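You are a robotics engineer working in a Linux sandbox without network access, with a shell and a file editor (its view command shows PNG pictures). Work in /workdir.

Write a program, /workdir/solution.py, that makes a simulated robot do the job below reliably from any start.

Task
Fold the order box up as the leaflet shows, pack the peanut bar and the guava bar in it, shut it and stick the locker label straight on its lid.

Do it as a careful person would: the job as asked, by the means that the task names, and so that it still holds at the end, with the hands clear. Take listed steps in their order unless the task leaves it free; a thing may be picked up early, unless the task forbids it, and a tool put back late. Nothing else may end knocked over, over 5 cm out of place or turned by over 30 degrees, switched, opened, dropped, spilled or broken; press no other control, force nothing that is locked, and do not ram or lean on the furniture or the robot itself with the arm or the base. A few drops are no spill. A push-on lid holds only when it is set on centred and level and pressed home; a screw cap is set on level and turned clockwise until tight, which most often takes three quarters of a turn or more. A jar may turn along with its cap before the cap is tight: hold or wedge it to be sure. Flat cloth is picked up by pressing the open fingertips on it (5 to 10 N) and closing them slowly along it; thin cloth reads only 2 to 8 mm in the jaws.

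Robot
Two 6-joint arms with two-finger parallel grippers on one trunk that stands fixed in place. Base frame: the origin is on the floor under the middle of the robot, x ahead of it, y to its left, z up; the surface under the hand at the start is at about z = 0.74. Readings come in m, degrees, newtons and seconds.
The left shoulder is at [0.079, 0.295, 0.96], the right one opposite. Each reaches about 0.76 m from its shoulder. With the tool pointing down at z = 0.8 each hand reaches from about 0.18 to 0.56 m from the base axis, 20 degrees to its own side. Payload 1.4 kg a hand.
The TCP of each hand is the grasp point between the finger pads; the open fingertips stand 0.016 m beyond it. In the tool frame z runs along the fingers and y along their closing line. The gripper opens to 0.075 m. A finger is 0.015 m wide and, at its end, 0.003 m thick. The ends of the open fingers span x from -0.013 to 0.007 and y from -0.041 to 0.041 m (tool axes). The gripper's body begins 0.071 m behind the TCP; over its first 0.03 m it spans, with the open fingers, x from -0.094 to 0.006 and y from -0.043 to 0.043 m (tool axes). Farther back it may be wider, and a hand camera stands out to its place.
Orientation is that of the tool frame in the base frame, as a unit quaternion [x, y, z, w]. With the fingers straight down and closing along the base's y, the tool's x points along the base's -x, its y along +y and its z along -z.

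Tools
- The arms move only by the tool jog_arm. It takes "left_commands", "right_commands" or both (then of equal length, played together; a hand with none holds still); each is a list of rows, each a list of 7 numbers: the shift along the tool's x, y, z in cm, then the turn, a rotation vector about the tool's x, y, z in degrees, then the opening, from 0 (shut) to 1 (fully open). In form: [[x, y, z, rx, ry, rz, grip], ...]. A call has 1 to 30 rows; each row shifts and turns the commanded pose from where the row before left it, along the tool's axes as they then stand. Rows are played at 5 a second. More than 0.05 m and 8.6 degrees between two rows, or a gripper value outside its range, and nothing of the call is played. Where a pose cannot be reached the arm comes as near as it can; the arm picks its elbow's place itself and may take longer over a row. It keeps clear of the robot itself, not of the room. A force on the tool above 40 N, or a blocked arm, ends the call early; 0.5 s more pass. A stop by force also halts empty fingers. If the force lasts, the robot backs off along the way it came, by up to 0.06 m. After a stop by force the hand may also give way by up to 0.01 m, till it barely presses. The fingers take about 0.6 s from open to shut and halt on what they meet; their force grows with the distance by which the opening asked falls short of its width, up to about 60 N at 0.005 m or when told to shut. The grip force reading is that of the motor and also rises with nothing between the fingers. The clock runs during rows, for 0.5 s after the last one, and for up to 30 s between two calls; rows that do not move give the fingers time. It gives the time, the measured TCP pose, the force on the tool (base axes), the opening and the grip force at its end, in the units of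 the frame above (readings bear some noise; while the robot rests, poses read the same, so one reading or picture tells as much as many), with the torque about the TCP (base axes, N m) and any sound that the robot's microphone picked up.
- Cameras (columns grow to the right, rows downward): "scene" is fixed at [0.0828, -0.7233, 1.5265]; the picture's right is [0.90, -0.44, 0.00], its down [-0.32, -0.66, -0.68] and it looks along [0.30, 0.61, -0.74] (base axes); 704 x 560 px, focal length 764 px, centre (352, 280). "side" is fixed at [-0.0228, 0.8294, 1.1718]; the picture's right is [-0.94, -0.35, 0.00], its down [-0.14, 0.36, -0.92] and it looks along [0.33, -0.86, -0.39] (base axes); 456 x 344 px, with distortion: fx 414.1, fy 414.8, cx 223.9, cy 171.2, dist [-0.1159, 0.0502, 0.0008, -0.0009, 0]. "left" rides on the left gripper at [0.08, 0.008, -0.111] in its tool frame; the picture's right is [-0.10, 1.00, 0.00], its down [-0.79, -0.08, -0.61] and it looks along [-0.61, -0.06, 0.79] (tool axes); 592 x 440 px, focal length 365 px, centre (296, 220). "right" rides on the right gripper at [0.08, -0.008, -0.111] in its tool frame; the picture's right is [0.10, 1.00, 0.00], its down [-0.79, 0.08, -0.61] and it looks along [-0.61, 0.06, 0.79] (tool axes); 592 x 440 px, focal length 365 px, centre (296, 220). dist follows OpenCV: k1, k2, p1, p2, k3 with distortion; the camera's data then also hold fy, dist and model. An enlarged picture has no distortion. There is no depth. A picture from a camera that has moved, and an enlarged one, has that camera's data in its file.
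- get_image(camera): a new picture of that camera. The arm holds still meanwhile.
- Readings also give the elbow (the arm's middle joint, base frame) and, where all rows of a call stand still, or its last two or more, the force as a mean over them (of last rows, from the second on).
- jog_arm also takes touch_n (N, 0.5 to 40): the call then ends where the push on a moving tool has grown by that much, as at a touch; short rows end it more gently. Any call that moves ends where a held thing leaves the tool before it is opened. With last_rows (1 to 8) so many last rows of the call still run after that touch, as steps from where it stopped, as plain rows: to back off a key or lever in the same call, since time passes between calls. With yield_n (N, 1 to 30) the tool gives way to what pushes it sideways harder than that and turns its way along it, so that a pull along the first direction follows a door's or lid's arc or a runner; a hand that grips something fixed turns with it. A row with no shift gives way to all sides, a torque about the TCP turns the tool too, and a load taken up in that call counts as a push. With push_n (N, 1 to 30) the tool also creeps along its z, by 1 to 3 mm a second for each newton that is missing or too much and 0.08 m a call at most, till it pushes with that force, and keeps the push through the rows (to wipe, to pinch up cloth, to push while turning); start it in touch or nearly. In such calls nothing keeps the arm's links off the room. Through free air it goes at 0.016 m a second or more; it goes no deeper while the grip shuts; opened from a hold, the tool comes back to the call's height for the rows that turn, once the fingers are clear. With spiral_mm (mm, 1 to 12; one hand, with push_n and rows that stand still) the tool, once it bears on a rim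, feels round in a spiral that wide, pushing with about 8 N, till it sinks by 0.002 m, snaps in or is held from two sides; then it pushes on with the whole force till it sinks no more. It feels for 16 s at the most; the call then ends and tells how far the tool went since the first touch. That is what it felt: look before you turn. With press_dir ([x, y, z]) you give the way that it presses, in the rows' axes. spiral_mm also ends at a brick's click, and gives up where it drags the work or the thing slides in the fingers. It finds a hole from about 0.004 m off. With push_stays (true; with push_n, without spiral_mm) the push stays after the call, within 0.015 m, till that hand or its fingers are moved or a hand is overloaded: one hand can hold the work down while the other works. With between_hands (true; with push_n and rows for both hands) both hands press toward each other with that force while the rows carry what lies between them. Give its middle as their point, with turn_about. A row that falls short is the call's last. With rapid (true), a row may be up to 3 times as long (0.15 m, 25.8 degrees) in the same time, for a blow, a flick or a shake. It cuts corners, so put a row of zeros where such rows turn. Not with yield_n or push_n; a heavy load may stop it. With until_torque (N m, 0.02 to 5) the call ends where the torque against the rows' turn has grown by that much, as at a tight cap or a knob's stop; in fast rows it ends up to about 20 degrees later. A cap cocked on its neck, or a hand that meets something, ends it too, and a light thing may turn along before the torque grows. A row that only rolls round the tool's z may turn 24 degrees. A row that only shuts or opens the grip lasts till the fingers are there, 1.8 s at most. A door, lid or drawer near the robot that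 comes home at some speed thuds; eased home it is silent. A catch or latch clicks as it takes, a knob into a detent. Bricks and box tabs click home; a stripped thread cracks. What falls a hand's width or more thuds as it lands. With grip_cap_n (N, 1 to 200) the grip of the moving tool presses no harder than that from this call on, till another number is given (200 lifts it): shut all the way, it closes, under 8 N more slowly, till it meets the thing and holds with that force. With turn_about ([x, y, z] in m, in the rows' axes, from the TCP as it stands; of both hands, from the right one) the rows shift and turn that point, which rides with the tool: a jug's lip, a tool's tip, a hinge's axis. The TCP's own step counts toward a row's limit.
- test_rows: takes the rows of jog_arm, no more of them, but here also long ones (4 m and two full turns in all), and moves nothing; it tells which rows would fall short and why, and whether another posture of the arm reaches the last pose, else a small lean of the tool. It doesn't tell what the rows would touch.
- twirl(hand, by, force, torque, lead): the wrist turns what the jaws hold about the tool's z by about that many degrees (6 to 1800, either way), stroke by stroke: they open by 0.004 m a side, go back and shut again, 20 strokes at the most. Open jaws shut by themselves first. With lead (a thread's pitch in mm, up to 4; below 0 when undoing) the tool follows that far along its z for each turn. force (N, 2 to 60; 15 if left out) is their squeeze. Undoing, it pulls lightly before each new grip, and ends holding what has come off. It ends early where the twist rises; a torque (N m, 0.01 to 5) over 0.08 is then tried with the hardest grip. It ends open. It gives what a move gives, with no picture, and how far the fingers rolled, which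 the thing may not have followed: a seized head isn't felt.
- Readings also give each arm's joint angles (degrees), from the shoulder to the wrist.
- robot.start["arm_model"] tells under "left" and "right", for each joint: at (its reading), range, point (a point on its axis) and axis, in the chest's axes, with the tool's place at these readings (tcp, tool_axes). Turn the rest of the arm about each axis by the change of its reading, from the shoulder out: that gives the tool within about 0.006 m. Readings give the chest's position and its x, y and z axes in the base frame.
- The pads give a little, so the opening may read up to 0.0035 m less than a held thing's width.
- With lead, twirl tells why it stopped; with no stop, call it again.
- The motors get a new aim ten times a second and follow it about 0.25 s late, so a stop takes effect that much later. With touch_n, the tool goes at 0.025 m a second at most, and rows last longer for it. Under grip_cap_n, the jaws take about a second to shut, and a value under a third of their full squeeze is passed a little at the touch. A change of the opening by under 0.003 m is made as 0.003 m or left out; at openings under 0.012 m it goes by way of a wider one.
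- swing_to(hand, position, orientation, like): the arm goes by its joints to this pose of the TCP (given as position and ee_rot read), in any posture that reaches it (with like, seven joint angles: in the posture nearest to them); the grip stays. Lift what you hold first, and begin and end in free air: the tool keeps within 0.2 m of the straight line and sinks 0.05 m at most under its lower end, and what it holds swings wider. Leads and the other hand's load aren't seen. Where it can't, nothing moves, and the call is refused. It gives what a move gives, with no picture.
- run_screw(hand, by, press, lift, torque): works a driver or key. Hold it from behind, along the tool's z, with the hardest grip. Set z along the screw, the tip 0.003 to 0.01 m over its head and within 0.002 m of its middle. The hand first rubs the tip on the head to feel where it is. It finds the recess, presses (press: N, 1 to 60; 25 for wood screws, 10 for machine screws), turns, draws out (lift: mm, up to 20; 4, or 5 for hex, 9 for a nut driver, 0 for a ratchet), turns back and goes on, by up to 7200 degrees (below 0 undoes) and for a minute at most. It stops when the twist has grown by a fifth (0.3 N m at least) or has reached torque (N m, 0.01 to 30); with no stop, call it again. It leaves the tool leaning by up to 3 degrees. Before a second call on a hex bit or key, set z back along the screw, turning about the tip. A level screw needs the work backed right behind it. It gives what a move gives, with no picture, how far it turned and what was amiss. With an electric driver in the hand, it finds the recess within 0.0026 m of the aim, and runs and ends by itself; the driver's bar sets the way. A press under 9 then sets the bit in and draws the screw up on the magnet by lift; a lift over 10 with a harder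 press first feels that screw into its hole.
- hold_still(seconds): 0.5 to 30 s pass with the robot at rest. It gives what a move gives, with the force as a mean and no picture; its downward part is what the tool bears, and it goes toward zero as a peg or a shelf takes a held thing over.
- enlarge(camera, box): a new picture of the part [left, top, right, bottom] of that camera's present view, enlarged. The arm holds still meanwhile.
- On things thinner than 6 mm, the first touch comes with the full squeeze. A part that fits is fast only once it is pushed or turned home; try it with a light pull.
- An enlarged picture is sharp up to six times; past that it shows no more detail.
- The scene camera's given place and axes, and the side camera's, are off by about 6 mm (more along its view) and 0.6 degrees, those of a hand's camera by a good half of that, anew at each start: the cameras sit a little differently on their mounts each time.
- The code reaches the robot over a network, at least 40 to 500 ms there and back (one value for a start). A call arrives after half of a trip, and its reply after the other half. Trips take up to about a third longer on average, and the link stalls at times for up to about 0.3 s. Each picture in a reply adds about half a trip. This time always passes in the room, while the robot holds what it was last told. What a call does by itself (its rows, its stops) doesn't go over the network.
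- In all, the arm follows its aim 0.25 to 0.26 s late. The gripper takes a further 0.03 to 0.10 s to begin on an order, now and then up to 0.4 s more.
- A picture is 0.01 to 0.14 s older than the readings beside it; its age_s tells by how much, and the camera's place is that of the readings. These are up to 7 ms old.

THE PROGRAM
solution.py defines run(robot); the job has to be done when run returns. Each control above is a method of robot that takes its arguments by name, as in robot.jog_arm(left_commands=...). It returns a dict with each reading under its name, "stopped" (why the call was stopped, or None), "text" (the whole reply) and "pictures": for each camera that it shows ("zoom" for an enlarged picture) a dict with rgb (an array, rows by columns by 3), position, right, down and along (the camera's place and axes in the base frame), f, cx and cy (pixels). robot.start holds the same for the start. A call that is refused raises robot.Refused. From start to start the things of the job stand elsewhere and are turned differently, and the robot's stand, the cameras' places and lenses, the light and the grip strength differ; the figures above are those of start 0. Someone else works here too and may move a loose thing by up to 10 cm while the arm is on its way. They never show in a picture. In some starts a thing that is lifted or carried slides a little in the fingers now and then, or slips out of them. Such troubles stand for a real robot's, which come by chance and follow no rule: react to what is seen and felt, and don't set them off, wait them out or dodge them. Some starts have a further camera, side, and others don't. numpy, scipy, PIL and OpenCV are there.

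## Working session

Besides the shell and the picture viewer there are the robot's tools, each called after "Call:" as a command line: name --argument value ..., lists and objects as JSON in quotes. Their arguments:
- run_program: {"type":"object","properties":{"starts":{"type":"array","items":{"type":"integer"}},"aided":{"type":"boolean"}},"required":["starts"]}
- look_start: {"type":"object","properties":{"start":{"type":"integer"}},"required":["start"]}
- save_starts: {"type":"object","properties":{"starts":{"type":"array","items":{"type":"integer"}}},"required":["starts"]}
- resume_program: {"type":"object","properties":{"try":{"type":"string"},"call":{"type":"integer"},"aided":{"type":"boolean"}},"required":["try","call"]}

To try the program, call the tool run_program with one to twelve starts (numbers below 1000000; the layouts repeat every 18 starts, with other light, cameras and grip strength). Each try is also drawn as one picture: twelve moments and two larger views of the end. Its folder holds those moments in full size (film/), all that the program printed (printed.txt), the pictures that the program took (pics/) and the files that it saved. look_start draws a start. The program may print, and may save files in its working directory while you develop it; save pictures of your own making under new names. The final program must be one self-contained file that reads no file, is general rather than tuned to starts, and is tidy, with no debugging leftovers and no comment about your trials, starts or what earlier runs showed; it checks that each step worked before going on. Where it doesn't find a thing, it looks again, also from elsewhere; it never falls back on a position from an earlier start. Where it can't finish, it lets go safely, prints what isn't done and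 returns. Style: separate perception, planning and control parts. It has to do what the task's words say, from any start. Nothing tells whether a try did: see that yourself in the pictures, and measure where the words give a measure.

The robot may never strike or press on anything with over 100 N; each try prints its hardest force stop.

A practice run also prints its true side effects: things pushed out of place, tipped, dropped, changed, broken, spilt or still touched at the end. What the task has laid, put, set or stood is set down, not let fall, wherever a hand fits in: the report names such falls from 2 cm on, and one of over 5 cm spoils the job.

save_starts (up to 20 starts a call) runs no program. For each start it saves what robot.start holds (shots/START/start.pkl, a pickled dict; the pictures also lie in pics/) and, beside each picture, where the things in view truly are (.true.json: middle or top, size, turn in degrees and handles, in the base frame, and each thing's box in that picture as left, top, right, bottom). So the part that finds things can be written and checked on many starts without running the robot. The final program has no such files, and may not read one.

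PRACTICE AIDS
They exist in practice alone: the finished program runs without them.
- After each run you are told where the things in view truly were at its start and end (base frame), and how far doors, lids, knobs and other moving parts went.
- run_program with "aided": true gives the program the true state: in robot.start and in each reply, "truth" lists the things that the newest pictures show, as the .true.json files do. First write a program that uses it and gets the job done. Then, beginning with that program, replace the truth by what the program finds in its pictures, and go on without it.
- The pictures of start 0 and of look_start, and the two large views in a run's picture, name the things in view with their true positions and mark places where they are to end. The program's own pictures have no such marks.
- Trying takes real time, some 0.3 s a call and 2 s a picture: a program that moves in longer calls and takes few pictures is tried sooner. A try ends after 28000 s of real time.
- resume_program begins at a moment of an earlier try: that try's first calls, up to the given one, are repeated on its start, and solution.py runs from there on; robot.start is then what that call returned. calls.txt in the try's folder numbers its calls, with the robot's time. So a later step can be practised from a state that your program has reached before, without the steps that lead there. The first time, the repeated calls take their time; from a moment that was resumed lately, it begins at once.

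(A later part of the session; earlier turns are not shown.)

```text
truly, parts that move: order box right inner wall turns from 90 (shut) to 0 (open) degrees: 0 at the start, 0 to 110.7 on the way, 89.9 at the end; order box front wall turns from 90 (shut) to 0 (open) degrees: 0 at the start, 0 to 147.2 on the way, 89.2 at the end; order box right wall top turns from 90 (shut) to 0 (open) degrees: 0 at the start, -0.3 to 96.6 on the way, 89.4 at the end; order box left front ear turns from 90 (shut) to 0 (open) degrees: -0 at the start, -28.7 to 157 on the way, 89.5 at the end; order box right outer wall turns from 90 (shut) to 0 (open) degrees: -0 at the start, -0.1 to 90.4 on the way, 89.5 at the end; order box right front ear turns from 90 (shut) to 0 (open) degrees: -0 at the start, -28.7 to 152.3 on the way, 89.5 at the end; order box right back ear turns from 90 (shut) to 0 (open) degrees: 0 at the start, -27 to 157.9 on the way, 89.5 at the end; order box left outer wall turns from 90 (shut) to 0 (open) degrees: -0 at the start, -0 to 90.5 on the way, 89.5 at the end

start 231: the program ran to its end; ended at 211 s after 126 calls; force stops 0; side effects: none; picture: runs/137_start231/film.png
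truly, at the start (base frame, m): order box middle [0.449, 0.084, 0.741], turned -97.0 degrees; peanut bar middle [0.443, 0.366, 0.748], turned -177.0 degrees; order box inside top [0.453, 0.084, 0.743], turned -97.0 degrees; guava bar middle [0.641, 0.304, 0.748], turned 1.0 degrees; locker label middle [0.603, -0.264, 0.815], turned -92.0 degrees; order box right front ear middle [0.351, -0.019, 0.741], turned to -0.0 degrees (shut 90.0, open 0.0); order box right inner wall middle [0.426, -0.101, 0.741], turned to 0.0 degrees (shut 90.0, open 0.0); order box right wall top middle [0.43, -0.069, 0.741], turned to 0.0 degrees (shut 90.0, open 0.0); order box left front ear middle [0.38, 0.209, 0.741], turned to -0.0 degrees (shut 90.0, open 0.0); order box right outer wall middle [0.434, -0.037, 0.741], turned to -0.0 degrees (shut 90.0, open 0.0); order box front wall middle [0.365, 0.095, 0.741], turned to 0.0 degrees (shut 90.0, open 0.0); order box left outer wall middle [0.465, 0.206, 0.741], turned to -0.0 degrees (shut 90.0, open 0.0); order box left wall top middle [0.469, 0.238, 0.741], turned to 0.0 degrees (shut 90.0, open 0.0); order box left inner wall middle [0.473, 0.269, 0.741], turned to 0.0 degrees (shut 90.0, open 0.0); order box right back ear middle [0.518, -0.04, 0.741], turned to 0.0 degrees (shut 90.0, open 0.0); order box left back ear middle [0.547, 0.188, 0.741], turned to 0.0 degrees (shut 90.0, open 0.0)
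truly, at the end (base frame, m): order box middle [0.449, 0.084, 0.741], turned -97.0 degrees; peanut bar middle [0.445, 0.363, 0.748], turned -90.0 degrees; order box inside top [0.453, 0.084, 0.743], turned -97.0 degrees; guava bar middle [0.674, 0.342, 0.748], turned 1.0 degrees; locker label middle [0.603, -0.264, 0.815], turned -92.0 degrees; order box right inner wall middle [0.426, -0.101, 0.741], turned to 0.0 degrees (shut 90.0, open 0.0); order box left front ear middle [0.38, 0.209, 0.741], turned to -0.0 degrees (shut 90.0, open 0.0); order box right wall top middle [0.43, -0.069, 0.741], turned to 0.0 degrees (shut 90.0, open 0.0); order box right outer wall middle [0.434, -0.037, 0.741], turned to -0.0 degrees (shut 90.0, open 0.0); order box front wall middle [0.365, 0.095, 0.741], turned to 0.0 degrees (shut 90.0, open 0.0); order box right front ear middle [0.351, -0.019, 0.741], turned to -0.0 degrees (shut 90.0, open 0.0); order box left inner wall middle [0.473, 0.269, 0.741], turned to 0.0 degrees (shut 90.0, open 0.0); order box left wall top middle [0.469, 0.238, 0.741], turned to 0.0 degrees (shut 90.0, open 0.0); order box left outer wall middle [0.465, 0.206, 0.741], turned to -0.0 degrees (shut 90.0, open 0.0); order box right back ear middle [0.518, -0.04, 0.741], turned to 0.0 degrees (shut 90.0, open 0.0); label feeder middle [0.663, -0.266, 0.777], turned -92.0 degrees
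truly, parts that move: order box right front ear turns from 90 (shut) to 0 (open) degrees: -0 at the start, -0 to -0 on the way, -0 at the end; order box right inner wall turns from 90 (shut) to 0 (open) degrees: 0 at the start, 0 to 0 on the way, 0 at the end; order box right wall top turns from 90 (shut) to 0 (open) degrees: 0 at the start, 0 to 0 on the way, 0 at the end; order box left front ear turns from 90 (shut) to 0 (open) degrees: -0 at the start, -0 to -0 on the way, -0 at the end; order box right outer wall turns from 90 (shut) to 0 (open) degrees: -0 at the start, -0 to -0 on the way, -0 at the end; order box front wall turns from 90 (shut) to 0 (open) degrees: 0 at the start, 0 to 0 on the way, 0 at the end; order box left outer wall turns from 90 (shut) to 0 (open) degrees: -0 at the start, -0 to -0 on the way, -0 at the end; order box left wall top turns from 90 (shut) to 0 (open) degrees: 0 at the start, 0 to 0 on the way, 0 at the end
Stopped at 'breaking the creases': no arm reaches there. Not done: breaking the creases, front wall, back wall, left back ear, left front ear, right back ear, right front ear, left back ear, left front ear, right back ear, right front ear, left side wall, right side wall, packing the peanut bar, packing the guava bar, tuck flap, left wing, right wing, shutting the lid, laying the label, pressing the label on.

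start 232: the program ran to its end; ended at 1345 s after 859 calls; force stops 0; side effects: none; picture: runs/137_start232/film.png
truly, at the start (base frame, m): order box middle [0.251, 0.02, 0.741], turned -64.0 degrees; peanut bar middle [0.29, 0.287, 0.748], turned -146.0 degrees; order box inside top [0.254, 0.021, 0.743], turned -64.0 degrees; guava bar middle [0.431, 0.332, 0.748], turned -130.0 degrees; locker label middle [0.474, -0.346, 0.815], turned -51.0 degrees; order box right outer wall middle [0.305, -0.09, 0.741], turned to -0.0 degrees (shut 90.0, open 0.0); order box right front ear middle [0.226, -0.121, 0.741], turned to -0.0 degrees (shut 90.0, open 0.0); order box right wall top middle [0.319, -0.119, 0.741], turned to 0.0 degrees (shut 90.0, open 0.0); order box front wall middle [0.174, -0.018, 0.741], turned to 0.0 degrees (shut 90.0, open 0.0); order box right back ear middle [0.377, -0.046, 0.741], turned to 0.0 degrees (shut 90.0, open 0.0); order box right inner wall middle [0.333, -0.148, 0.741], turned to 0.0 degrees (shut 90.0, open 0.0); order box back wall middle [0.327, 0.058, 0.741], turned to -0.0 degrees (shut 90.0, open 0.0); order box left lid wing middle [0.357, 0.188, 0.741], turned to 0.0 degrees (shut 90.0, open 0.0); order box left back ear middle [0.275, 0.16, 0.741], turned to 0.0 degrees (shut 90.0, open 0.0); order box right lid wing middle [0.449, 0.003, 0.741], turned to 0.0 degrees (shut 90.0, open 0.0); order box left outer wall middle [0.196, 0.129, 0.741], turned to -0.0 degrees (shut 90.0, open 0.0)
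truly, at the end (base frame, m): order box middle [0.395, 0.039, 0.741], turned -60.0 degrees; peanut bar middle [0.412, 0.012, 0.751], turned -60.0 degrees; order box inside top [0.399, 0.041, 0.743], turned -60.0 degrees; guava bar middle [0.376, 0.066, 0.751], turned -59.0 degrees; locker label middle [0.399, 0.041, 0.799], turned -58.0 degrees; order box left wall top middle [0.35, 0.116, 0.8], turned to 87.7 degrees (shut 90.0, open 0.0); order box left back ear middle [0.376, 0.132, 0.769], turned to 89.5 degrees (shut 90.0, open 0.0); order box left outer wall middle [0.348, 0.119, 0.771], turned to 89.5 degrees (shut 90.0, open 0.0); order box left inner wall middle [0.352, 0.113, 0.771], turned to 91.6 degrees (shut 90.0, open 0.0); order box left lid wing middle [0.355, 0.107, 0.776], turned to 96.5 degrees (shut 90.0, open 0.0); order box left front ear middle [0.322, 0.1, 0.77], turned to 89.5 degrees (shut 90.0, open 0.0); order box right front ear middle [0.413, -0.055, 0.77], turned to 89.5 degrees (shut 90.0, open 0.0); order box front wall middle [0.346, 0.01, 0.77], turned to 89.2 degrees (shut 90.0, open 0.0); order box right wall top middle [0.441, -0.039, 0.8], turned to 88.7 degrees (shut 90.0, open 0.0); order box tuck flap middle [0.349, 0.011, 0.769], turned to 88.4 degrees (shut 90.0, open 0.0); order box right lid wing middle [0.436, -0.03, 0.776], turned to 96.7 degrees (shut 90.0, open 0.0)
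truly, parts that move: order box right outer wall turns from 90 (shut) to 0 (open) degrees: -0 at the start, -0 to 90.4 on the way, 89.5 at the end; order box right front ear turns from 90 (shut) to 0 (open) degrees: -0 at the start, -35.3 to 152.6 on the way, 89.5 at the end; order box right wall top turns from 90 (shut) to 0 (open) degrees: 0 at the start, 0 to 94.1 on the way, 88.7 at the end; order box front wall turns from 90 (shut) to 0 (open) degrees: 0 at the start, 0 to 148.5 on the way, 89.2 at the end; order box right back ear turns from 90 (shut) to 0 (open) degrees: 0 at the start, -31.2 to 155.6 on the way, 89.5 at the end; order box right inner wall turns from 90 (shut) to 0 (open) degrees: 0 at the start, 0 to 109.3 on the way, 90.6 at the end; order box back wall turns from 90 (shut) to 0 (open) degrees: -0 at the start, -0 to 148.8 on the way, 91.2 at the end; order box left lid wing turns from 90 (shut) to 0 (open) degrees: 0 at the start, 0 to 163.4 on the way, 96.5 at the end

start 233: the program ran to its end; ended at 1648 s after 846 calls; force stops 0; side effects: none; picture: runs/137_start233/film.png
truly, at the start (base frame, m): order box middle [0.329, 0.022, 0.741], turned -93.0 degrees; peanut bar middle [0.217, 0.393, 0.748], turned 100.0 degrees; order box inside top [0.333, 0.022, 0.743], turned -93.0 degrees; guava bar middle [0.435, 0.34, 0.748], turned 19.0 degrees; locker label middle [0.405, -0.236, 0.815], turned -94.0 degrees; order box front wall middle [0.244, 0.027, 0.741], turned to 0.0 degrees (shut 90.0, open 0.0); order box right front ear middle [0.238, -0.088, 0.741], turned to -0.0 degrees (shut 90.0, open 0.0); order box right outer wall middle [0.322, -0.1, 0.741], turned to -0.0 degrees (shut 90.0,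 open 0.0); order box right wall top middle [0.32, -0.133, 0.741], turned to 0.0 degrees (shut 90.0, open 0.0); order box right inner wall middle [0.318, -0.164, 0.741], turned to 0.0 degrees (shut 90.0, open 0.0); order box back wall middle [0.415, 0.017, 0.741], turned to -0.0 degrees (shut 90.0, open 0.0); order box right back ear middle [0.406, -0.098, 0.741], turned to 0.0 degrees (shut 90.0, open 0.0); order box left front ear middle [0.252, 0.142, 0.741], turned to -0.0 degrees (shut 90.0, open 0.0); order box left wall top middle [0.339, 0.177, 0.741], turned to 0.0 degrees (shut 90.0, open 0.0); order box left inner wall middle [0.341, 0.208, 0.741], turned to 0.0 degrees (shut 90.0, open 0.0); order box left outer wall middle [0.337, 0.144, 0.741], turned to -0.0 degrees (shut 90.0, open 0.0)
truly, at the end (base frame, m): order box middle [0.396, 0.102, 0.741], turned -92.0 degrees; peanut bar middle [0.395, 0.072, 0.751], turned 88.0 degrees; order box inside top [0.4, 0.102, 0.743], turned -92.0 degrees; guava bar middle [0.397, 0.136, 0.751], turned 89.0 degrees; locker label middle [0.401, 0.099, 0.799], turned -92.0 degrees; label feeder middle [0.465, -0.24, 0.777], turned -94.0 degrees; order box left wall top middle [0.398, 0.192, 0.8], turned to 87.7 degrees (shut 90.0, open 0.0); order box left outer wall middle [0.398, 0.196, 0.771], turned to 89.5 degrees (shut 90.0, open 0.0); order box left front ear middle [0.366, 0.193, 0.77], turned to 89.5 degrees (shut 90.0, open 0.0); order box left inner wall middle [0.398, 0.189, 0.771], turned to 91.6 degrees (shut 90.0, open 0.0); order box left lid wing middle [0.398, 0.182, 0.776], turned to 96.6 degrees (shut 90.0, open 0.0); order box left back ear middle [0.429, 0.191, 0.769], turned to 89.5 degrees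 (shut 90.0, open 0.0); order box lid middle [0.396, 0.102, 0.797], turned to 91.2 degrees (shut 90.0, open 0.0); order box front wall middle [0.339, 0.104, 0.77], turned to 89.2 degrees (shut 90.0, open 0.0); order box tuck flap middle [0.342, 0.104, 0.769], turned to 88.4 degrees (shut 90.0, open 0.0); order box back wall middle [0.451, 0.101, 0.771], turned to 91.2 degrees (shut 90.0, open 0.0)
truly, parts that move: order box front wall turns from 90 (shut) to 0 (open) degrees: 0 at the start, 0 to 147.1 on the way, 89.2 at the end; order box right front ear turns from 90 (shut) to 0 (open) degrees: -0 at the start, -30.3 to 150.5 on the way, 89.5 at the end; order box right outer wall turns from 90 (shut) to 0 (open) degrees: -0 at the start, -0 to 90.5 on the way, 89.5 at the end; order box right wall top turns from 90 (shut) to 0 (open) degrees: 0 at the start, -0.1 to 90.5 on the way, 89.2 at the end; order box right inner wall turns from 90 (shut) to 0 (open) degrees: 0 at the start, 0 to 110.3 on the way, 90 at the end; order box back wall turns from 90 (shut) to 0 (open) degrees: -0 at the start, -0 to 148.7 on the way, 91.2 at the end; order box right back ear turns from 90 (shut) to 0 (open) degrees: 0 at the start, -30.5 to 160.9 on the way, 89.5 at the end; order box left front ear turns from 90 (shut) to 0 (open) degrees: -0 at the start, -30.3 to 157.5 on the way, 89.5 at the end

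start 234: the program ran to its end; ended at 1144 s after 752 calls; force stops 0; side effects: ob guava broken; picture: runs/137_start234/film.png
truly, at the start (base frame, m): order box middle [0.346, 0.009, 0.741], turned -71.0 degrees; peanut bar middle [0.411, 0.255, 0.748], turned 12.0 degrees; order box inside top [0.35, 0.01, 0.743], turned -71.0 degrees; guava bar middle [0.297, 0.344, 0.748], turned -157.0 degrees; locker label middle [0.269, -0.398, 0.815], turned -74.0 degrees; order box front wall middle [0.265, -0.019, 0.741], turned to 0.0 degrees (shut 90.0, open 0.0); order box left inner wall middle [0.286, 0.185, 0.741], turned to 0.0 degrees (shut 90.0, open 0.0); order box right front ear middle [0.303, -0.127, 0.741], turned to -0.0 degrees (shut 90.0, open 0.0); order box left wall top middle [0.296, 0.155, 0.741], turned to 0.0 degrees (shut 90.0, open 0.0); order box left back ear middle [0.389, 0.144, 0.741], turned to 0.0 degrees (shut 90.0, open 0.0); order box left outer wall middle [0.306, 0.124, 0.741], turned to -0.0 degrees (shut 90.0, open 0.0); order box right outer wall middle [0.386, -0.107, 0.741], turned to -0.0 degrees (shut 90.0, open 0.0); order box left front ear middle [0.229, 0.09, 0.741], turned to -0.0 degrees (shut 90.0, open 0.0); order box right wall top middle [0.396, -0.138, 0.741], turned to 0.0 degrees (shut 90.0, open 0.0); order box left lid wing middle [0.474, 0.161, 0.741], turned to 0.0 degrees (shut 90.0, open 0.0); order box back wall middle [0.427, 0.036, 0.741], turned to -0.0 degrees (shut 90.0, open 0.0)
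truly, at the end (base frame, m): order box middle [0.382, 0.027, 0.741], turned -90.0 degrees; peanut bar middle [0.384, -0.002, 0.751], turned 90.0 degrees; order box inside top [0.386, 0.027, 0.743], turned -90.0 degrees; guava bar middle [0.303, 0.336, 0.748], turned -157.0 degrees; locker label middle [0.269, -0.398, 0.815], turned -74.0 degrees; label feeder middle [0.326, -0.382, 0.777], turned -74.0 degrees; order box left lid wing middle [0.439, 0.13, 0.855], turned to 0.0 degrees (shut 90.0, open 0.0); order box left wall top middle [0.382, 0.117, 0.8], turned to 88.3 degrees (shut 90.0, open 0.0); order box left front ear middle [0.35, 0.117, 0.769], turned to 89.5 degrees (shut 90.0, open 0.0); order box left outer wall middle [0.382, 0.12, 0.771], turned to 89.5 degrees (shut 90.0, open 0.0); order box right lid wing middle [0.438, -0.077, 0.855], turned to 0.1 degrees (shut 90.0, open 0.0); order box left inner wall middle [0.382, 0.113, 0.771], turned to 91.0 degrees (shut 90.0, open 0.0); order box left back ear middle [0.414, 0.117, 0.769], turned to 89.5 degrees (shut 90.0, open 0.0); order box right wall top middle [0.381, -0.063, 0.8], turned to 89.1 degrees (shut 90.0, open 0.0); order box right front ear middle [0.35, -0.063, 0.769], turned to 89.5 degrees (shut 90.0, open 0.0); order box right outer wall middle [0.381, -0.067, 0.771], turned to 89.5 degrees (shut 90.0, open 0.0)
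truly, parts that move: order box front wall turns from 90 (shut) to 0 (open) degrees: 0 at the start, 0 to 149.7 on the way, 89.5 at the end; order box left inner wall turns from 90 (shut) to 0 (open) degrees: 0 at the start, 0 to 109.1 on the way, 91 at the end; order box right front ear turns from 90 (shut) to 0 (open) degrees: -0 at the start, -40.1 to 154.6 on the way, 89.5 at the end; order box left wall top turns from 90 (shut) to 0 (open) degrees: 0 at the start, -0.2 to 91.6 on the way, 88.3 at the end; order box left back ear turns from 90 (shut) to 0 (open) degrees: 0 at the start, -27.8 to 153.4 on the way, 89.5 at the end; order box left outer wall turns from 90 (shut) to 0 (open) degrees: -0 at the start, -0 to 90.5 on the way, 89.5 at the end; order box right outer wall turns from 90 (shut) to 0 (open) degrees: -0 at the start, -0 to 90.5 on the way, 89.5 at the end; order box left front ear turns from 90 (shut) to 0 (open) degrees: -0 at the start, -40.1 to 154.9 on the way, 89.5 at the end
Stopped at 'packing the guava bar': the guava bar isn't seen. Not done: packing the guava bar, tuck flap, left wing, right wing, shutting the lid, laying the label, pressing the label on.

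start 235: the program ran to its end; ended at 1376 s after 880 calls; force stops 0; side effects: none; picture: runs/137_start235/film.png
truly, at the start (base frame, m): order box middle [0.265, 0.152, 0.741], turned -100.0 degrees; peanut bar middle [0.433, 0.394, 0.748], turned -55.0 degrees; order box inside top [0.269, 0.151, 0.743], turned -100.0 degrees; guava bar middle [0.231, 0.493, 0.748], turned -31.0 degrees; locker label middle [0.44, -0.245, 0.815], turned -91.0 degrees; order box right outer wall middle [0.243, 0.032, 0.741], turned to -0.0 degrees (shut 90.0, open 0.0); order box right wall top middle [0.237, 0.0, 0.741], turned to 0.0 degrees (shut 90.0, open 0.0); order box left inner wall middle [0.299, 0.336, 0.741], turned to 0.0 degrees (shut 90.0, open 0.0); order box right back ear middle [0.327, 0.024, 0.741], turned to 0.0 degrees (shut 90.0, open 0.0); order box right front ear middle [0.162, 0.054, 0.741], turned to -0.0 degrees (shut 90.0, open 0.0); order box left wall top middle [0.293, 0.304, 0.741], turned to 0.0 degrees (shut 90.0, open 0.0); order box right inner wall middle [0.232, -0.031, 0.741], turned to 0.0 degrees (shut 90.0, open 0.0); order box left front ear middle [0.203, 0.28, 0.741], turned to -0.0 degrees (shut 90.0, open 0.0); order box back wall middle [0.35, 0.137, 0.741], turned to -0.0 degrees (shut 90.0, open 0.0); order box left outer wall middle [0.287, 0.273, 0.741], turned to -0.0 degrees (shut 90.0, open 0.0); order box front wall middle [0.181, 0.167, 0.741], turned to 0.0 degrees (shut 90.0, open 0.0)
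truly, at the end (base frame, m): order box middle [0.386, 0.105, 0.741], turned -91.0 degrees; peanut bar middle [0.386, 0.076, 0.751], turned -92.0 degrees; order box inside top [0.39, 0.105, 0.743], turned -91.0 degrees; guava bar middle [0.386, 0.139, 0.751], turned -92.0 degrees; locker label middle [0.384, 0.103, 0.799], turned -92.0 degrees; order box left front ear middle [0.355, 0.196, 0.769], turned to 89.5 degrees (shut 90.0, open 0.0); order box left wall top middle [0.387, 0.195, 0.8], turned to 87.0 degrees (shut 90.0, open 0.0); label feeder middle [0.5, -0.246, 0.777], turned -91.0 degrees; order box left outer wall middle [0.387, 0.199, 0.771], turned to 89.5 degrees (shut 90.0, open 0.0); order box left lid wing middle [0.388, 0.185, 0.776], turned to 95.8 degrees (shut 90.0, open 0.0); order box left inner wall middle [0.387, 0.192, 0.771], turned to 92.3 degrees (shut 90.0, open 0.0); order box front wall middle [0.329, 0.106, 0.77], turned to 89.3 degrees (shut 90.0, open 0.0); order box tuck flap middle [0.332, 0.106, 0.769], turned to 88.3 degrees (shut 90.0, open 0.0); order box left back ear middle [0.418, 0.195, 0.769], turned to 89.5 degrees (shut 90.0, open 0.0); order box lid middle [0.386, 0.105, 0.797], turned to 91.2 degrees (shut 90.0, open 0.0); order box right wall top middle [0.384, 0.015, 0.8], turned to 88.1 degrees (shut 90.0, open 0.0)
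truly, parts that move: order box right outer wall turns from 90 (shut) to 0 (open) degrees: -0 at the start, -0 to 90.4 on the way, 89.5 at the end; order box right wall top turns from 90 (shut) to 0 (open) degrees: 0 at the start, -0.1 to 93.7 on the way, 88.1 at the end; order box left inner wall turns from 90 (shut) to 0 (open) degrees: 0 at the start, 0 to 110.7 on the way, 92.3 at the end; order box right back ear turns from 90 (shut) to 0 (open) degrees: 0 at the start, -31.8 to 159.2 on the way, 89.5 at the end; order box right front ear turns from 90 (shut) to 0 (open) degrees: -0 at the start, -45.5 to 151.5 on the way, 89.5 at the end; order box left wall top turns from 90 (shut) to 0 (open) degrees: 0 at the start, -0.2 to 92.3 on the way, 87 at the end; order box right inner wall turns from 90 (shut) to 0 (open) degrees: 0 at the start, 0 to 109.3 on the way, 91.2 at the end; order box left front ear turns from 90 (shut) to 0 (open) degrees: -0 at the start, -45.5 to 153.3 on the way, 89.5 at the end

start 236: the program ran to its end; ended at 1663 s after 811 calls; force stops 0; side effects: none; picture: runs/137_start236/film.png
truly, at the start (base frame, m): order box middle [0.505, -0.015, 0.741], turned 50.0 degrees; peanut bar middle [0.351, 0.287, 0.748], turned -108.0 degrees; order box inside top [0.502, -0.013, 0.743], turned 50.0 degrees; guava bar middle [0.509, 0.317, 0.748], turned 155.0 degrees; locker label middle [0.495, -0.291, 0.815], turned -90.0 degrees; order box tuck flap middle [0.314, 0.146, 0.741], turned to -0.0 degrees (shut 90.0, open 0.0); order box lid middle [0.376, 0.094, 0.741], turned to -0.0 degrees (shut 90.0, open 0.0); order box right lid wing middle [0.441, 0.174, 0.741], turned to 0.0 degrees (shut 90.0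, open 0.0); order box left lid wing middle [0.308, 0.016, 0.741], turned to 0.0 degrees (shut 90.0, open 0.0); order box back wall middle [0.44, 0.04, 0.741], turned to -0.0 degrees (shut 90.0, open 0.0); order box right back ear middle [0.515, 0.127, 0.741], turned to 0.0 degrees (shut 90.0, open 0.0); order box left back ear middle [0.367, -0.049, 0.741], turned to 0.0 degrees (shut 90.0, open 0.0); label feeder middle [0.555, -0.291, 0.777], turned -90.0 degrees; order box left inner wall middle [0.385, -0.158, 0.741], turned to 0.0 degrees (shut 90.0, open 0.0); order box left wall top middle [0.405, -0.134, 0.741], turned to 0.0 degrees (shut 90.0, open 0.0); order box right outer wall middle [0.584, 0.078, 0.741], turned to -0.0 degrees (shut 90.0, open 0.0)
truly, at the end (base frame, m): order box middle [0.38, 0.058, 0.741], turned -91.0 degrees; peanut bar middle [0.382, 0.026, 0.751], turned -91.0 degrees; order box inside top [0.384, 0.058, 0.743], turned -91.0 degrees; guava bar middle [0.379, 0.09, 0.751], turned 88.0 degrees; locker label middle [0.375, 0.057, 0.799], turned -90.0 degrees; order box left wall top middle [0.382, 0.149, 0.8], turned to 90.1 degrees (shut 90.0, open 0.0); order box left front ear middle [0.35, 0.149, 0.77], turned to 89.5 degrees (shut 90.0, open 0.0); order box left outer wall middle [0.382, 0.152, 0.771], turned to 89.5 degrees (shut 90.0, open 0.0); label feeder middle [0.555, -0.291, 0.777], turned -90.0 degrees; order box left inner wall middle [0.382, 0.145, 0.771], turned to 89.2 degrees (shut 90.0, open 0.0); order box left lid wing middle [0.382, 0.138, 0.776], turned to 96.4 degrees (shut 90.0, open 0.0); order box left back ear middle [0.413, 0.148, 0.769], turned to 89.5 degrees (shut 90.0, open 0.0); order box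 right wall top middle [0.378, -0.032, 0.799], turned to 91.0 degrees (shut 90.0, open 0.0); order box right outer wall middle [0.378, -0.035, 0.771], turned to 89.5 degrees (shut 90.0, open 0.0); order box right front ear middle [0.346, -0.031, 0.77], turned to 89.5 degrees (shut 90.0, open 0.0); order box right inner wall middle [0.378, -0.028, 0.771], turned to 88.3 degrees (shut 90.0, open 0.0)
truly, parts that move: order box tuck flap turns from 90 (shut) to 0 (open) degrees: -0 at the start, -0 to 134.7 on the way, 88.3 at the end; order box lid turns from 90 (shut) to 0 (open) degrees: -0 at the start, -3.7 to 91.2 on the way, 91.2 at the end; order box right lid wing turns from 90 (shut) to 0 (open) degrees: 0 at the start, 0 to 162.7 on the way, 96.9 at the end; order box left lid wing turns from 90 (shut) to 0 (open) degrees: 0 at the start, 0 to 161.3 on the way, 96.4 at the end; order box back wall turns from 90 (shut) to 0 (open) degrees: -0 at the start, -0 to 147.1 on the way, 91.2 at the end; order box right back ear turns from 90 (shut) to 0 (open) degrees: 0 at the start, -26.5 to 153.4 on the way, 89.5 at the end; order box left back ear turns from 90 (shut) to 0 (open) degrees: 0 at the start, -26.5 to 149.4 on the way, 89.5 at the end; order box left inner wall turns from 90 (shut) to 0 (open) degrees: 0 at the start, 0 to 100.3 on the way, 89.2 at the end

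start 237: the program ran to its end; ended at 1302 s after 832 calls; force stops 1, the hardest at 40 N; side effects: none; picture: runs/137_start237/film.png
truly, at the start (base frame, m): order box middle [0.367, 0.088, 0.741], turned -108.0 degrees; peanut bar middle [0.354, 0.493, 0.748], turned 53.0 degrees; order box inside top [0.371, 0.087, 0.743], turned -108.0 degrees; guava bar middle [0.563, 0.324, 0.748], turned -10.0 degrees; locker label middle [0.464, -0.288, 0.815], turned -52.0 degrees; order box right front ear middle [0.252, 0.004, 0.741], turned to -0.0 degrees (shut 90.0, open 0.0); order box right outer wall middle [0.33, -0.029, 0.741], turned to -0.0 degrees (shut 90.0, open 0.0); order box left front ear middle [0.322, 0.223, 0.741], turned to -0.0 degrees (shut 90.0, open 0.0); order box right wall top middle [0.32, -0.06, 0.741], turned to 0.0 degrees (shut 90.0, open 0.0); order box right inner wall middle [0.31, -0.09, 0.741], turned to 0.0 degrees (shut 90.0, open 0.0); order box left inner wall middle [0.424, 0.265, 0.741], turned to 0.0 degrees (shut 90.0, open 0.0); order box left wall top middle [0.415, 0.235, 0.741], turned to 0.0 degrees (shut 90.0, open 0.0); order box front wall middle [0.286, 0.114, 0.741], turned to 0.0 degrees (shut 90.0, open 0.0); order box left outer wall middle [0.405, 0.204, 0.741], turned to -0.0 degrees (shut 90.0, open 0.0); order box right back ear middle [0.412, -0.047, 0.741], turned to 0.0 degrees (shut 90.0, open 0.0); order box back wall middle [0.449, 0.062, 0.741], turned to -0.0 degrees (shut 90.0, open 0.0)
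truly, at the end (base frame, m): order box middle [0.388, 0.081, 0.741], turned -61.0 degrees; peanut bar middle [0.403, 0.054, 0.751], turned 119.0 degrees; order box inside top [0.391, 0.083, 0.743], turned -61.0 degrees; guava bar middle [0.371, 0.11, 0.751], turned -61.0 degrees; locker label middle [0.387, 0.079, 0.799], turned -62.0 degrees; label feeder middle [0.511, -0.251, 0.777], turned -52.0 degrees; order box left wall top middle [0.343, 0.159, 0.8], turned to 88.4 degrees (shut 90.0, open 0.0); order box left back ear middle [0.371, 0.174, 0.769], turned to 89.5 degrees (shut 90.0, open 0.0); order box left outer wall middle [0.342, 0.162, 0.771], turned to 89.5 degrees (shut 90.0, open 0.0); order box left inner wall middle [0.345, 0.156, 0.771], turned to 90.9 degrees (shut 90.0, open 0.0); order box left lid wing middle [0.349, 0.151, 0.776], turned to 94.7 degrees (shut 90.0, open 0.0); order box left front ear middle [0.316, 0.144, 0.769], turned to 89.5 degrees (shut 90.0, open 0.0); order box lid middle [0.388, 0.081, 0.797], turned to 91.2 degrees (shut 90.0, open 0.0); order box right wall top middle [0.432, 0.002, 0.8], turned to 89.2 degrees (shut 90.0, open 0.0); order box right front ear middle [0.404, -0.014, 0.769], turned to 89.5 degrees (shut 90.0, open 0.0); order box back wall middle [0.436, 0.108, 0.771], turned to 91.2 degrees (shut 90.0, open 0.0)
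truly, parts that move: order box right front ear turns from 90 (shut) to 0 (open) degrees: -0 at the start, -29 to 154.5 on the way, 89.5 at the end; order box right outer wall turns from 90 (shut) to 0 (open) degrees: -0 at the start, -0 to 90.5 on the way, 89.5 at the end; order box left front ear turns from 90 (shut) to 0 (open) degrees: -0 at the start, -29 to 155.1 on the way, 89.5 at the end; order box right wall top turns from 90 (shut) to 0 (open) degrees: 0 at the start, -0.1 to 98.6 on the way, 89.2 at the end; order box right inner wall turns from 90 (shut) to 0 (open) degrees: 0 at the start, 0 to 109 on the way, 90.1 at the end; order box left inner wall turns from 90 (shut) to 0 (open) degrees: 0 at the start, 0 to 110.7 on the way, 90.9 at the end; order box left wall top turns from 90 (shut) to 0 (open) degrees: 0 at the start, -0.3 to 90.5 on the way, 88.4 at the end; order box front wall turns from 90 (shut) to 0 (open) degrees: 0 at the start, 0 to 147.2 on the way, 89.2 at the end

start 238: the program ran to its end; ended at 1414 s after 823 calls; force stops 0; side effects: none; picture: runs/137_start238/film.png
truly, at the start (base frame, m): order box middle [0.365, 0.065, 0.741], turned -96.0 degrees; peanut bar middle [0.58, 0.353, 0.748], turned 123.0 degrees; order box inside top [0.369, 0.064, 0.743], turned -96.0 degrees; guava bar middle [0.319, 0.309, 0.748], turned 105.0 degrees; locker label middle [0.524, -0.265, 0.815], turned -123.0 degrees; order box right front ear middle [0.269, -0.04, 0.741], turned to -0.0 degrees (shut 90.0, open 0.0); order box left inner wall middle [0.386, 0.25, 0.741], turned to 0.0 degrees (shut 90.0, open 0.0); order box right outer wall middle [0.352, -0.057, 0.741], turned to -0.0 degrees (shut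 90.0, open 0.0); order box left wall top middle [0.382, 0.219, 0.741], turned to 0.0 degrees (shut 90.0, open 0.0); order box right wall top middle [0.348, -0.089, 0.741], turned to 0.0 degrees (shut 90.0, open 0.0); order box front wall middle [0.281, 0.074, 0.741], turned to 0.0 degrees (shut 90.0, open 0.0); order box right inner wall middle [0.345, -0.121, 0.741], turned to 0.0 degrees (shut 90.0, open 0.0); order box left outer wall middle [0.379, 0.186, 0.741], turned to -0.0 degrees (shut 90.0, open 0.0); order box left front ear middle [0.294, 0.188, 0.741], turned to -0.0 degrees (shut 90.0, open 0.0); order box right back ear middle [0.436, -0.059, 0.741], turned to 0.0 degrees (shut 90.0, open 0.0); order box left back ear middle [0.461, 0.17, 0.741], turned to 0.0 degrees (shut 90.0, open 0.0)
truly, at the end (base frame, m): order box middle [0.397, 0.026, 0.741], turned -90.0 degrees; peanut bar middle [0.398, -0.005, 0.751], turned 90.0 degrees; order box inside top [0.401, 0.026, 0.743], turned -90.0 degrees; guava bar middle [0.399, 0.059, 0.751], turned 90.0 degrees; locker label middle [0.398, 0.024, 0.799], turned -92.0 degrees; order box right wall top middle [0.396, -0.065, 0.8], turned to 88.6 degrees (shut 90.0, open 0.0); order box left wall top middle [0.397, 0.116, 0.8], turned to 89.1 degrees (shut 90.0, open 0.0); order box right front ear middle [0.364, -0.064, 0.769], turned to 89.5 degrees (shut 90.0, open 0.0); order box right outer wall middle [0.396, -0.068, 0.771], turned to 89.5 degrees (shut 90.0, open 0.0); order box left front ear middle [0.366, 0.116, 0.769], turned to 89.5 degrees (shut 90.0, open 0.0); order box right inner wall middle [0.396, -0.061, 0.771], turned to 90.7 degrees (shut 90.0, open 0.0); order box left outer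 wall middle [0.397, 0.119, 0.771], turned to 89.5 degrees (shut 90.0, open 0.0); order box right lid wing middle [0.397, -0.055, 0.776], turned to 95.1 degrees (shut 90.0, open 0.0); order box left inner wall middle [0.397, 0.112, 0.771], turned to 90.2 degrees (shut 90.0, open 0.0); order box left lid wing middle [0.398, 0.105, 0.776], turned to 96.3 degrees (shut 90.0, open 0.0); order box left back ear middle [0.428, 0.115, 0.769], turned to 89.5 degrees (shut 90.0, open 0.0)
truly, parts that move: order box right front ear turns from 90 (shut) to 0 (open) degrees: -0 at the start, -27.9 to 152.3 on the way, 89.5 at the end; order box left inner wall turns from 90 (shut) to 0 (open) degrees: 0 at the start, 0 to 109.2 on the way, 90.2 at the end; order box right outer wall turns from 90 (shut) to 0 (open) degrees: -0 at the start, -0 to 90.4 on the way, 89.5 at the end; order box left wall top turns from 90 (shut) to 0 (open) degrees: 0 at the start, -0.2 to 97.7 on the way, 89.1 at the end; order box right wall top turns from 90 (shut) to 0 (open) degrees: 0 at the start, -0.3 to 94 on the way, 88.6 at the end; order box front wall turns from 90 (shut) to 0 (open) degrees: 0 at the start, 0 to 147 on the way, 89.3 at the end; order box right inner wall turns from 90 (shut) to 0 (open) degrees: 0 at the start, 0 to 109 on the way, 90.7 at the end; order box left outer wall turns from 90 (shut) to 0 (open) degrees: -0 at the start, -0 to 90.4 on the way, 89.5 at the end

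start 239: the program ran to its end; ended at 1359 s after 815 calls; force stops 0; side effects: none; picture: runs/137_start239/film.png
truly, at the start (base frame, m): order box middle [0.343, 0.112, 0.741], turned -90.0 degrees; peanut bar middle [0.304, 0.381, 0.748], turned -28.0 degrees; order box inside top [0.347, 0.112, 0.743], turned -90.0 degrees; guava bar middle [0.4, 0.425, 0.748], turned -176.0 degrees; locker label middle [0.49, -0.283, 0.815], turned -78.0 degrees; order box left front ear middle [0.257, 0.226, 0.741], turned to -0.0 degrees (shut 90.0, open 0.0); order box left inner wall middle [0.341, 0.299, 0.741], turned to 0.0 degrees (shut 90.0, open 0.0); order box left wall top middle [0.341, 0.267, 0.741], turned to 0.0 degrees (shut 90.0, open 0.0); order box left outer wall middle [0.342, 0.235, 0.741], turned to -0.0 degrees (shut 90.0, open 0.0); order box right front ear middle [0.259, -0.003, 0.741], turned to -0.0 degrees (shut 90.0, open 0.0); order box right outer wall middle [0.344, -0.01, 0.741], turned to -0.0 degrees (shut 90.0, open 0.0); order box right wall top middle [0.344, -0.043, 0.741], turned to 0.0 degrees (shut 90.0, open 0.0); order box right inner wall middle [0.344, -0.074, 0.741], turned to 0.0 degrees (shut 90.0, open 0.0); order box left back ear middle [0.426, 0.228, 0.741], turned to 0.0 degrees (shut 90.0, open 0.0); order box front wall middle [0.257, 0.112, 0.741], turned to 0.0 degrees (shut 90.0, open 0.0); order box right back ear middle [0.428, -0.002, 0.741], turned to 0.0 degrees (shut 90.0, open 0.0)
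truly, at the end (base frame, m): order box middle [0.385, 0.069, 0.741], turned -90.0 degrees; peanut bar middle [0.387, 0.037, 0.751], turned -90.0 degrees; order box inside top [0.389, 0.069, 0.743], turned -90.0 degrees; guava bar middle [0.384, 0.101, 0.751], turned 90.0 degrees; locker label middle [0.387, 0.07, 0.799], turned -91.0 degrees; order box left wall top middle [0.385, 0.159, 0.8], turned to 90.5 degrees (shut 90.0, open 0.0); order box left outer wall middle [0.385, 0.163, 0.771], turned to 89.5 degrees (shut 90.0, open 0.0); label feeder middle [0.549, -0.271, 0.777], turned -78.0 degrees; order box left front ear middle [0.353, 0.159, 0.77], turned to 89.5 degrees (shut 90.0, open 0.0); order box left inner wall middle [0.385, 0.155, 0.771], turned to 88.8 degrees (shut 90.0, open 0.0); order box left lid wing middle [0.385, 0.15, 0.776], turned to 94.1 degrees (shut 90.0, open 0.0); order box left back ear middle [0.416, 0.159, 0.769], turned to 89.5 degrees (shut 90.0, open 0.0); order box right wall top middle [0.386, -0.021, 0.8], turned to 89.4 degrees (shut 90.0, open 0.0); order box right outer wall middle [0.386, -0.024, 0.771], turned to 89.5 degrees (shut 90.0, open 0.0); order box right front ear middle [0.354, -0.021, 0.77], turned to 89.5 degrees (shut 90.0, open 0.0); order box right inner wall middle [0.386, -0.017, 0.771], turned to 89.9 degrees (shut 90.0, open 0.0)
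truly, parts that move: order box left front ear turns from 90 (shut) to 0 (open) degrees: -0 at the start, -33.7 to 154.1 on the way, 89.5 at the end; order box left inner wall turns from 90 (shut) to 0 (open) degrees: 0 at the start, 0 to 101 on the way, 88.8 at the end; order box left wall top turns from 90 (shut) to 0 (open) degrees: 0 at the start, -0.2 to 98.8 on the way, 90.5 at the end; order box left outer wall turns from 90 (shut) to 0 (open) degrees: -0 at the start, -0 to 90.4 on the way, 89.5 at the end; order box right front ear turns from 90 (shut) to 0 (open) degrees: -0 at the start, -33.7 to 153.8 on the way, 89.5 at the end; order box right outer wall turns from 90 (shut) to 0 (open) degrees: -0 at the start, -0 to 90.4 on the way, 89.5 at the end; order box right wall top turns from 90 (shut) to 0 (open) degrees: 0 at the start, -0.1 to 99 on the way, 89.4 at the end; order box right inner wall turns from 90 (shut) to 0 (open) degrees: 0 at the start, 0 to 109.2 on the way, 89.9 at the end
```

```bash
cd /workdir; awk '{printf "%s:%s:%s ", $1,$2,substr($4,1,1)}' runs/137_start231/calls.txt | cut -c600-2400; echo; tail -110 runs/137_start234/calls.txt | awk '{printf "%s:%s:%s ", $1,$2,substr($4,1,1)}'; echo; cat cp.py; ls runs/137_start231 runs/137_start231/film
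```

```text
3:90.4:j 64:92.4:j 65:95.4:j 66:95.4:e 67:95.6:e 68:95.7:e 69:95.8:e 70:95.9:e 71:101.1:j 72:101.2:e 73:103.6:j 74:104.5:j 75:105.5:j 76:107.1:j 77:108.1:j 78:109.1:j 79:110.1:j 80:111.3:j 81:112.8:j 82:113.8:j 83:114.7:j 84:115.7:j 85:116.7:j 86:118.1:j 87:119.3:j 88:120.9:j 89:121.6:j 90:123.8:j 91:127.8:j 92:127.9:e 93:128.0:e 94:128.2:e 95:128.3:e 96:148.0:j 97:148.0:e 98:148.9:j 99:150.3:j 100:151.9:j 101:157.5:j 102:157.6:e 103:157.7:e 104:157.8:e 105:157.9:e 106:174.4:j 107:174.5:e 108:174.6:e 109:174.8:e 110:174.9:e 111:175.1:e 112:175.2:e 113:176.1:j 114:177.4:j 115:179.0:j 116:183.0:j 117:183.1:e 118:183.2:e 119:183.3:e 120:183.4:e 121:201.7:j 122:201.8:e 123:202.7:j 124:204.1:j 125:205.8:j 126:211.4:j 

643:1051.7:e 644:1052.0:e 645:1052.2:e 646:1054.3:j 647:1054.5:e 648:1054.7:e 649:1054.9:e 650:1056.9:j 651:1057.1:e 652:1057.3:e 653:1057.5:e 654:1061.5:j 655:1061.6:e 656:1061.9:e 657:1062.1:e 658:1063.3:j 659:1063.4:e 660:1063.6:e 661:1063.8:e 662:1069.6:j 663:1069.8:e 664:1070.0:e 665:1070.2:e 666:1076.3:j 667:1076.5:e 668:1076.7:e 669:1076.9:e 670:1082.9:j 671:1083.0:e 672:1083.2:e 673:1083.5:e 674:1084.5:j 675:1086.0:j 676:1087.4:j 677:1093.3:j 678:1094.5:j 679:1094.7:e 680:1094.9:e 681:1095.1:e 682:1095.3:e 683:1095.6:e 684:1095.8:e 685:1096.0:e 686:1096.3:e 687:1096.5:e 688:1096.7:e 689:1098.3:j 690:1103.6:j 691:1104.4:s 692:1105.7:j 693:1105.8:e 694:1106.0:e 695:1106.2:e 696:1107.5:j 697:1107.6:e 698:1107.8:e 699:1108.0:e 700:1109.2:j 701:1109.3:e 702:1109.6:e 703:1109.8:e 704:1111.0:j 705:1111.1:e 706:1111.3:e 707:1111.6:e 708:1112.8:j 709:1112.9:e 710:1113.1:e 711:1113.3:e 712:1116.3:j 713:1116.5:e 714:1116.7:e 715:1116.9:e 716:1118.9:j 717:1119.0:e 718:1119.3:e 719:1119.5:e 720:1121.5:j 721:1121.6:e 722:1121.8:e 723:1122.0:e 724:1123.2:j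 725:1123.4:e 726:1123.6:e 727:1123.8:e 728:1125.0:j 729:1125.1:e 730:1125.4:e 731:1125.6:e 732:1126.8:j 733:1126.9:e 734:1127.1:e 735:1127.3:e 736:1128.5:j 737:1128.7:e 738:1128.9:e 739:1129.1:e 740:1130.3:j 741:1130.4:e 742:1130.7:e 743:1130.9:e 744:1132.9:j 745:1133.0:e 746:1133.2:e 747:1133.4:e 748:1134.5:j 749:1135.9:j 750:1138.2:j 751:1139.7:j 752:1144.1:j 
# cp.py RUN_S call call ... -> tmp/m.png (pictures of a clean run, by call number)
import sys,os,cv2,numpy as np
d='/workdir/runs/'+sys.argv[1].replace('_','_start'); calls=[int(l.split()[0]) for l in open(d+'/calls.txt') if 'enlarge' in l]
P=dict(zip(calls,sorted((f for f in os.listdir(d+'/pics') if f.endswith('zoom.png')),key=lambda f:int(f.split('_')[0])))); W=int(os.environ.get('W',400)); n=int(os.environ.get('N',4)); I=[]
for c in map(int,sys.argv[2:]):
    im=cv2.imread(d+'/pics/'+P[c]); s=min(W/im.shape[1],W*.8/im.shape[0]); im=cv2.resize(im,None,fx=s,fy=s,interpolation=cv2.INTER_AREA); t=np.zeros((int(W*.8),W,3),np.uint8); t[:im.shape[0],:im.shape[1]]=im[:int(W*.8),:W]; cv2.putText(t,str(c),(3,16),0,.55,(0,0,255),2); I.append(t)
I+=[I[0]*0]*(-len(I)%n); cv2.imwrite('/workdir/tmp/m.png',np.vstack([np.hstack(I[i:i+n]) for i in range(0,len(I),n)]))
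runs/137_start231:
calls.txt
film
film.png
pics
printed.txt
solution.py

runs/137_start231/film:
00_0s.png
01_13s.png
02_24s.png
03_37s.png
04_49s.png
05_73s.png
06_92s.png
07_107s.png
08_119s.png
09_148s.png
10_174s.png
11_211s.png
```

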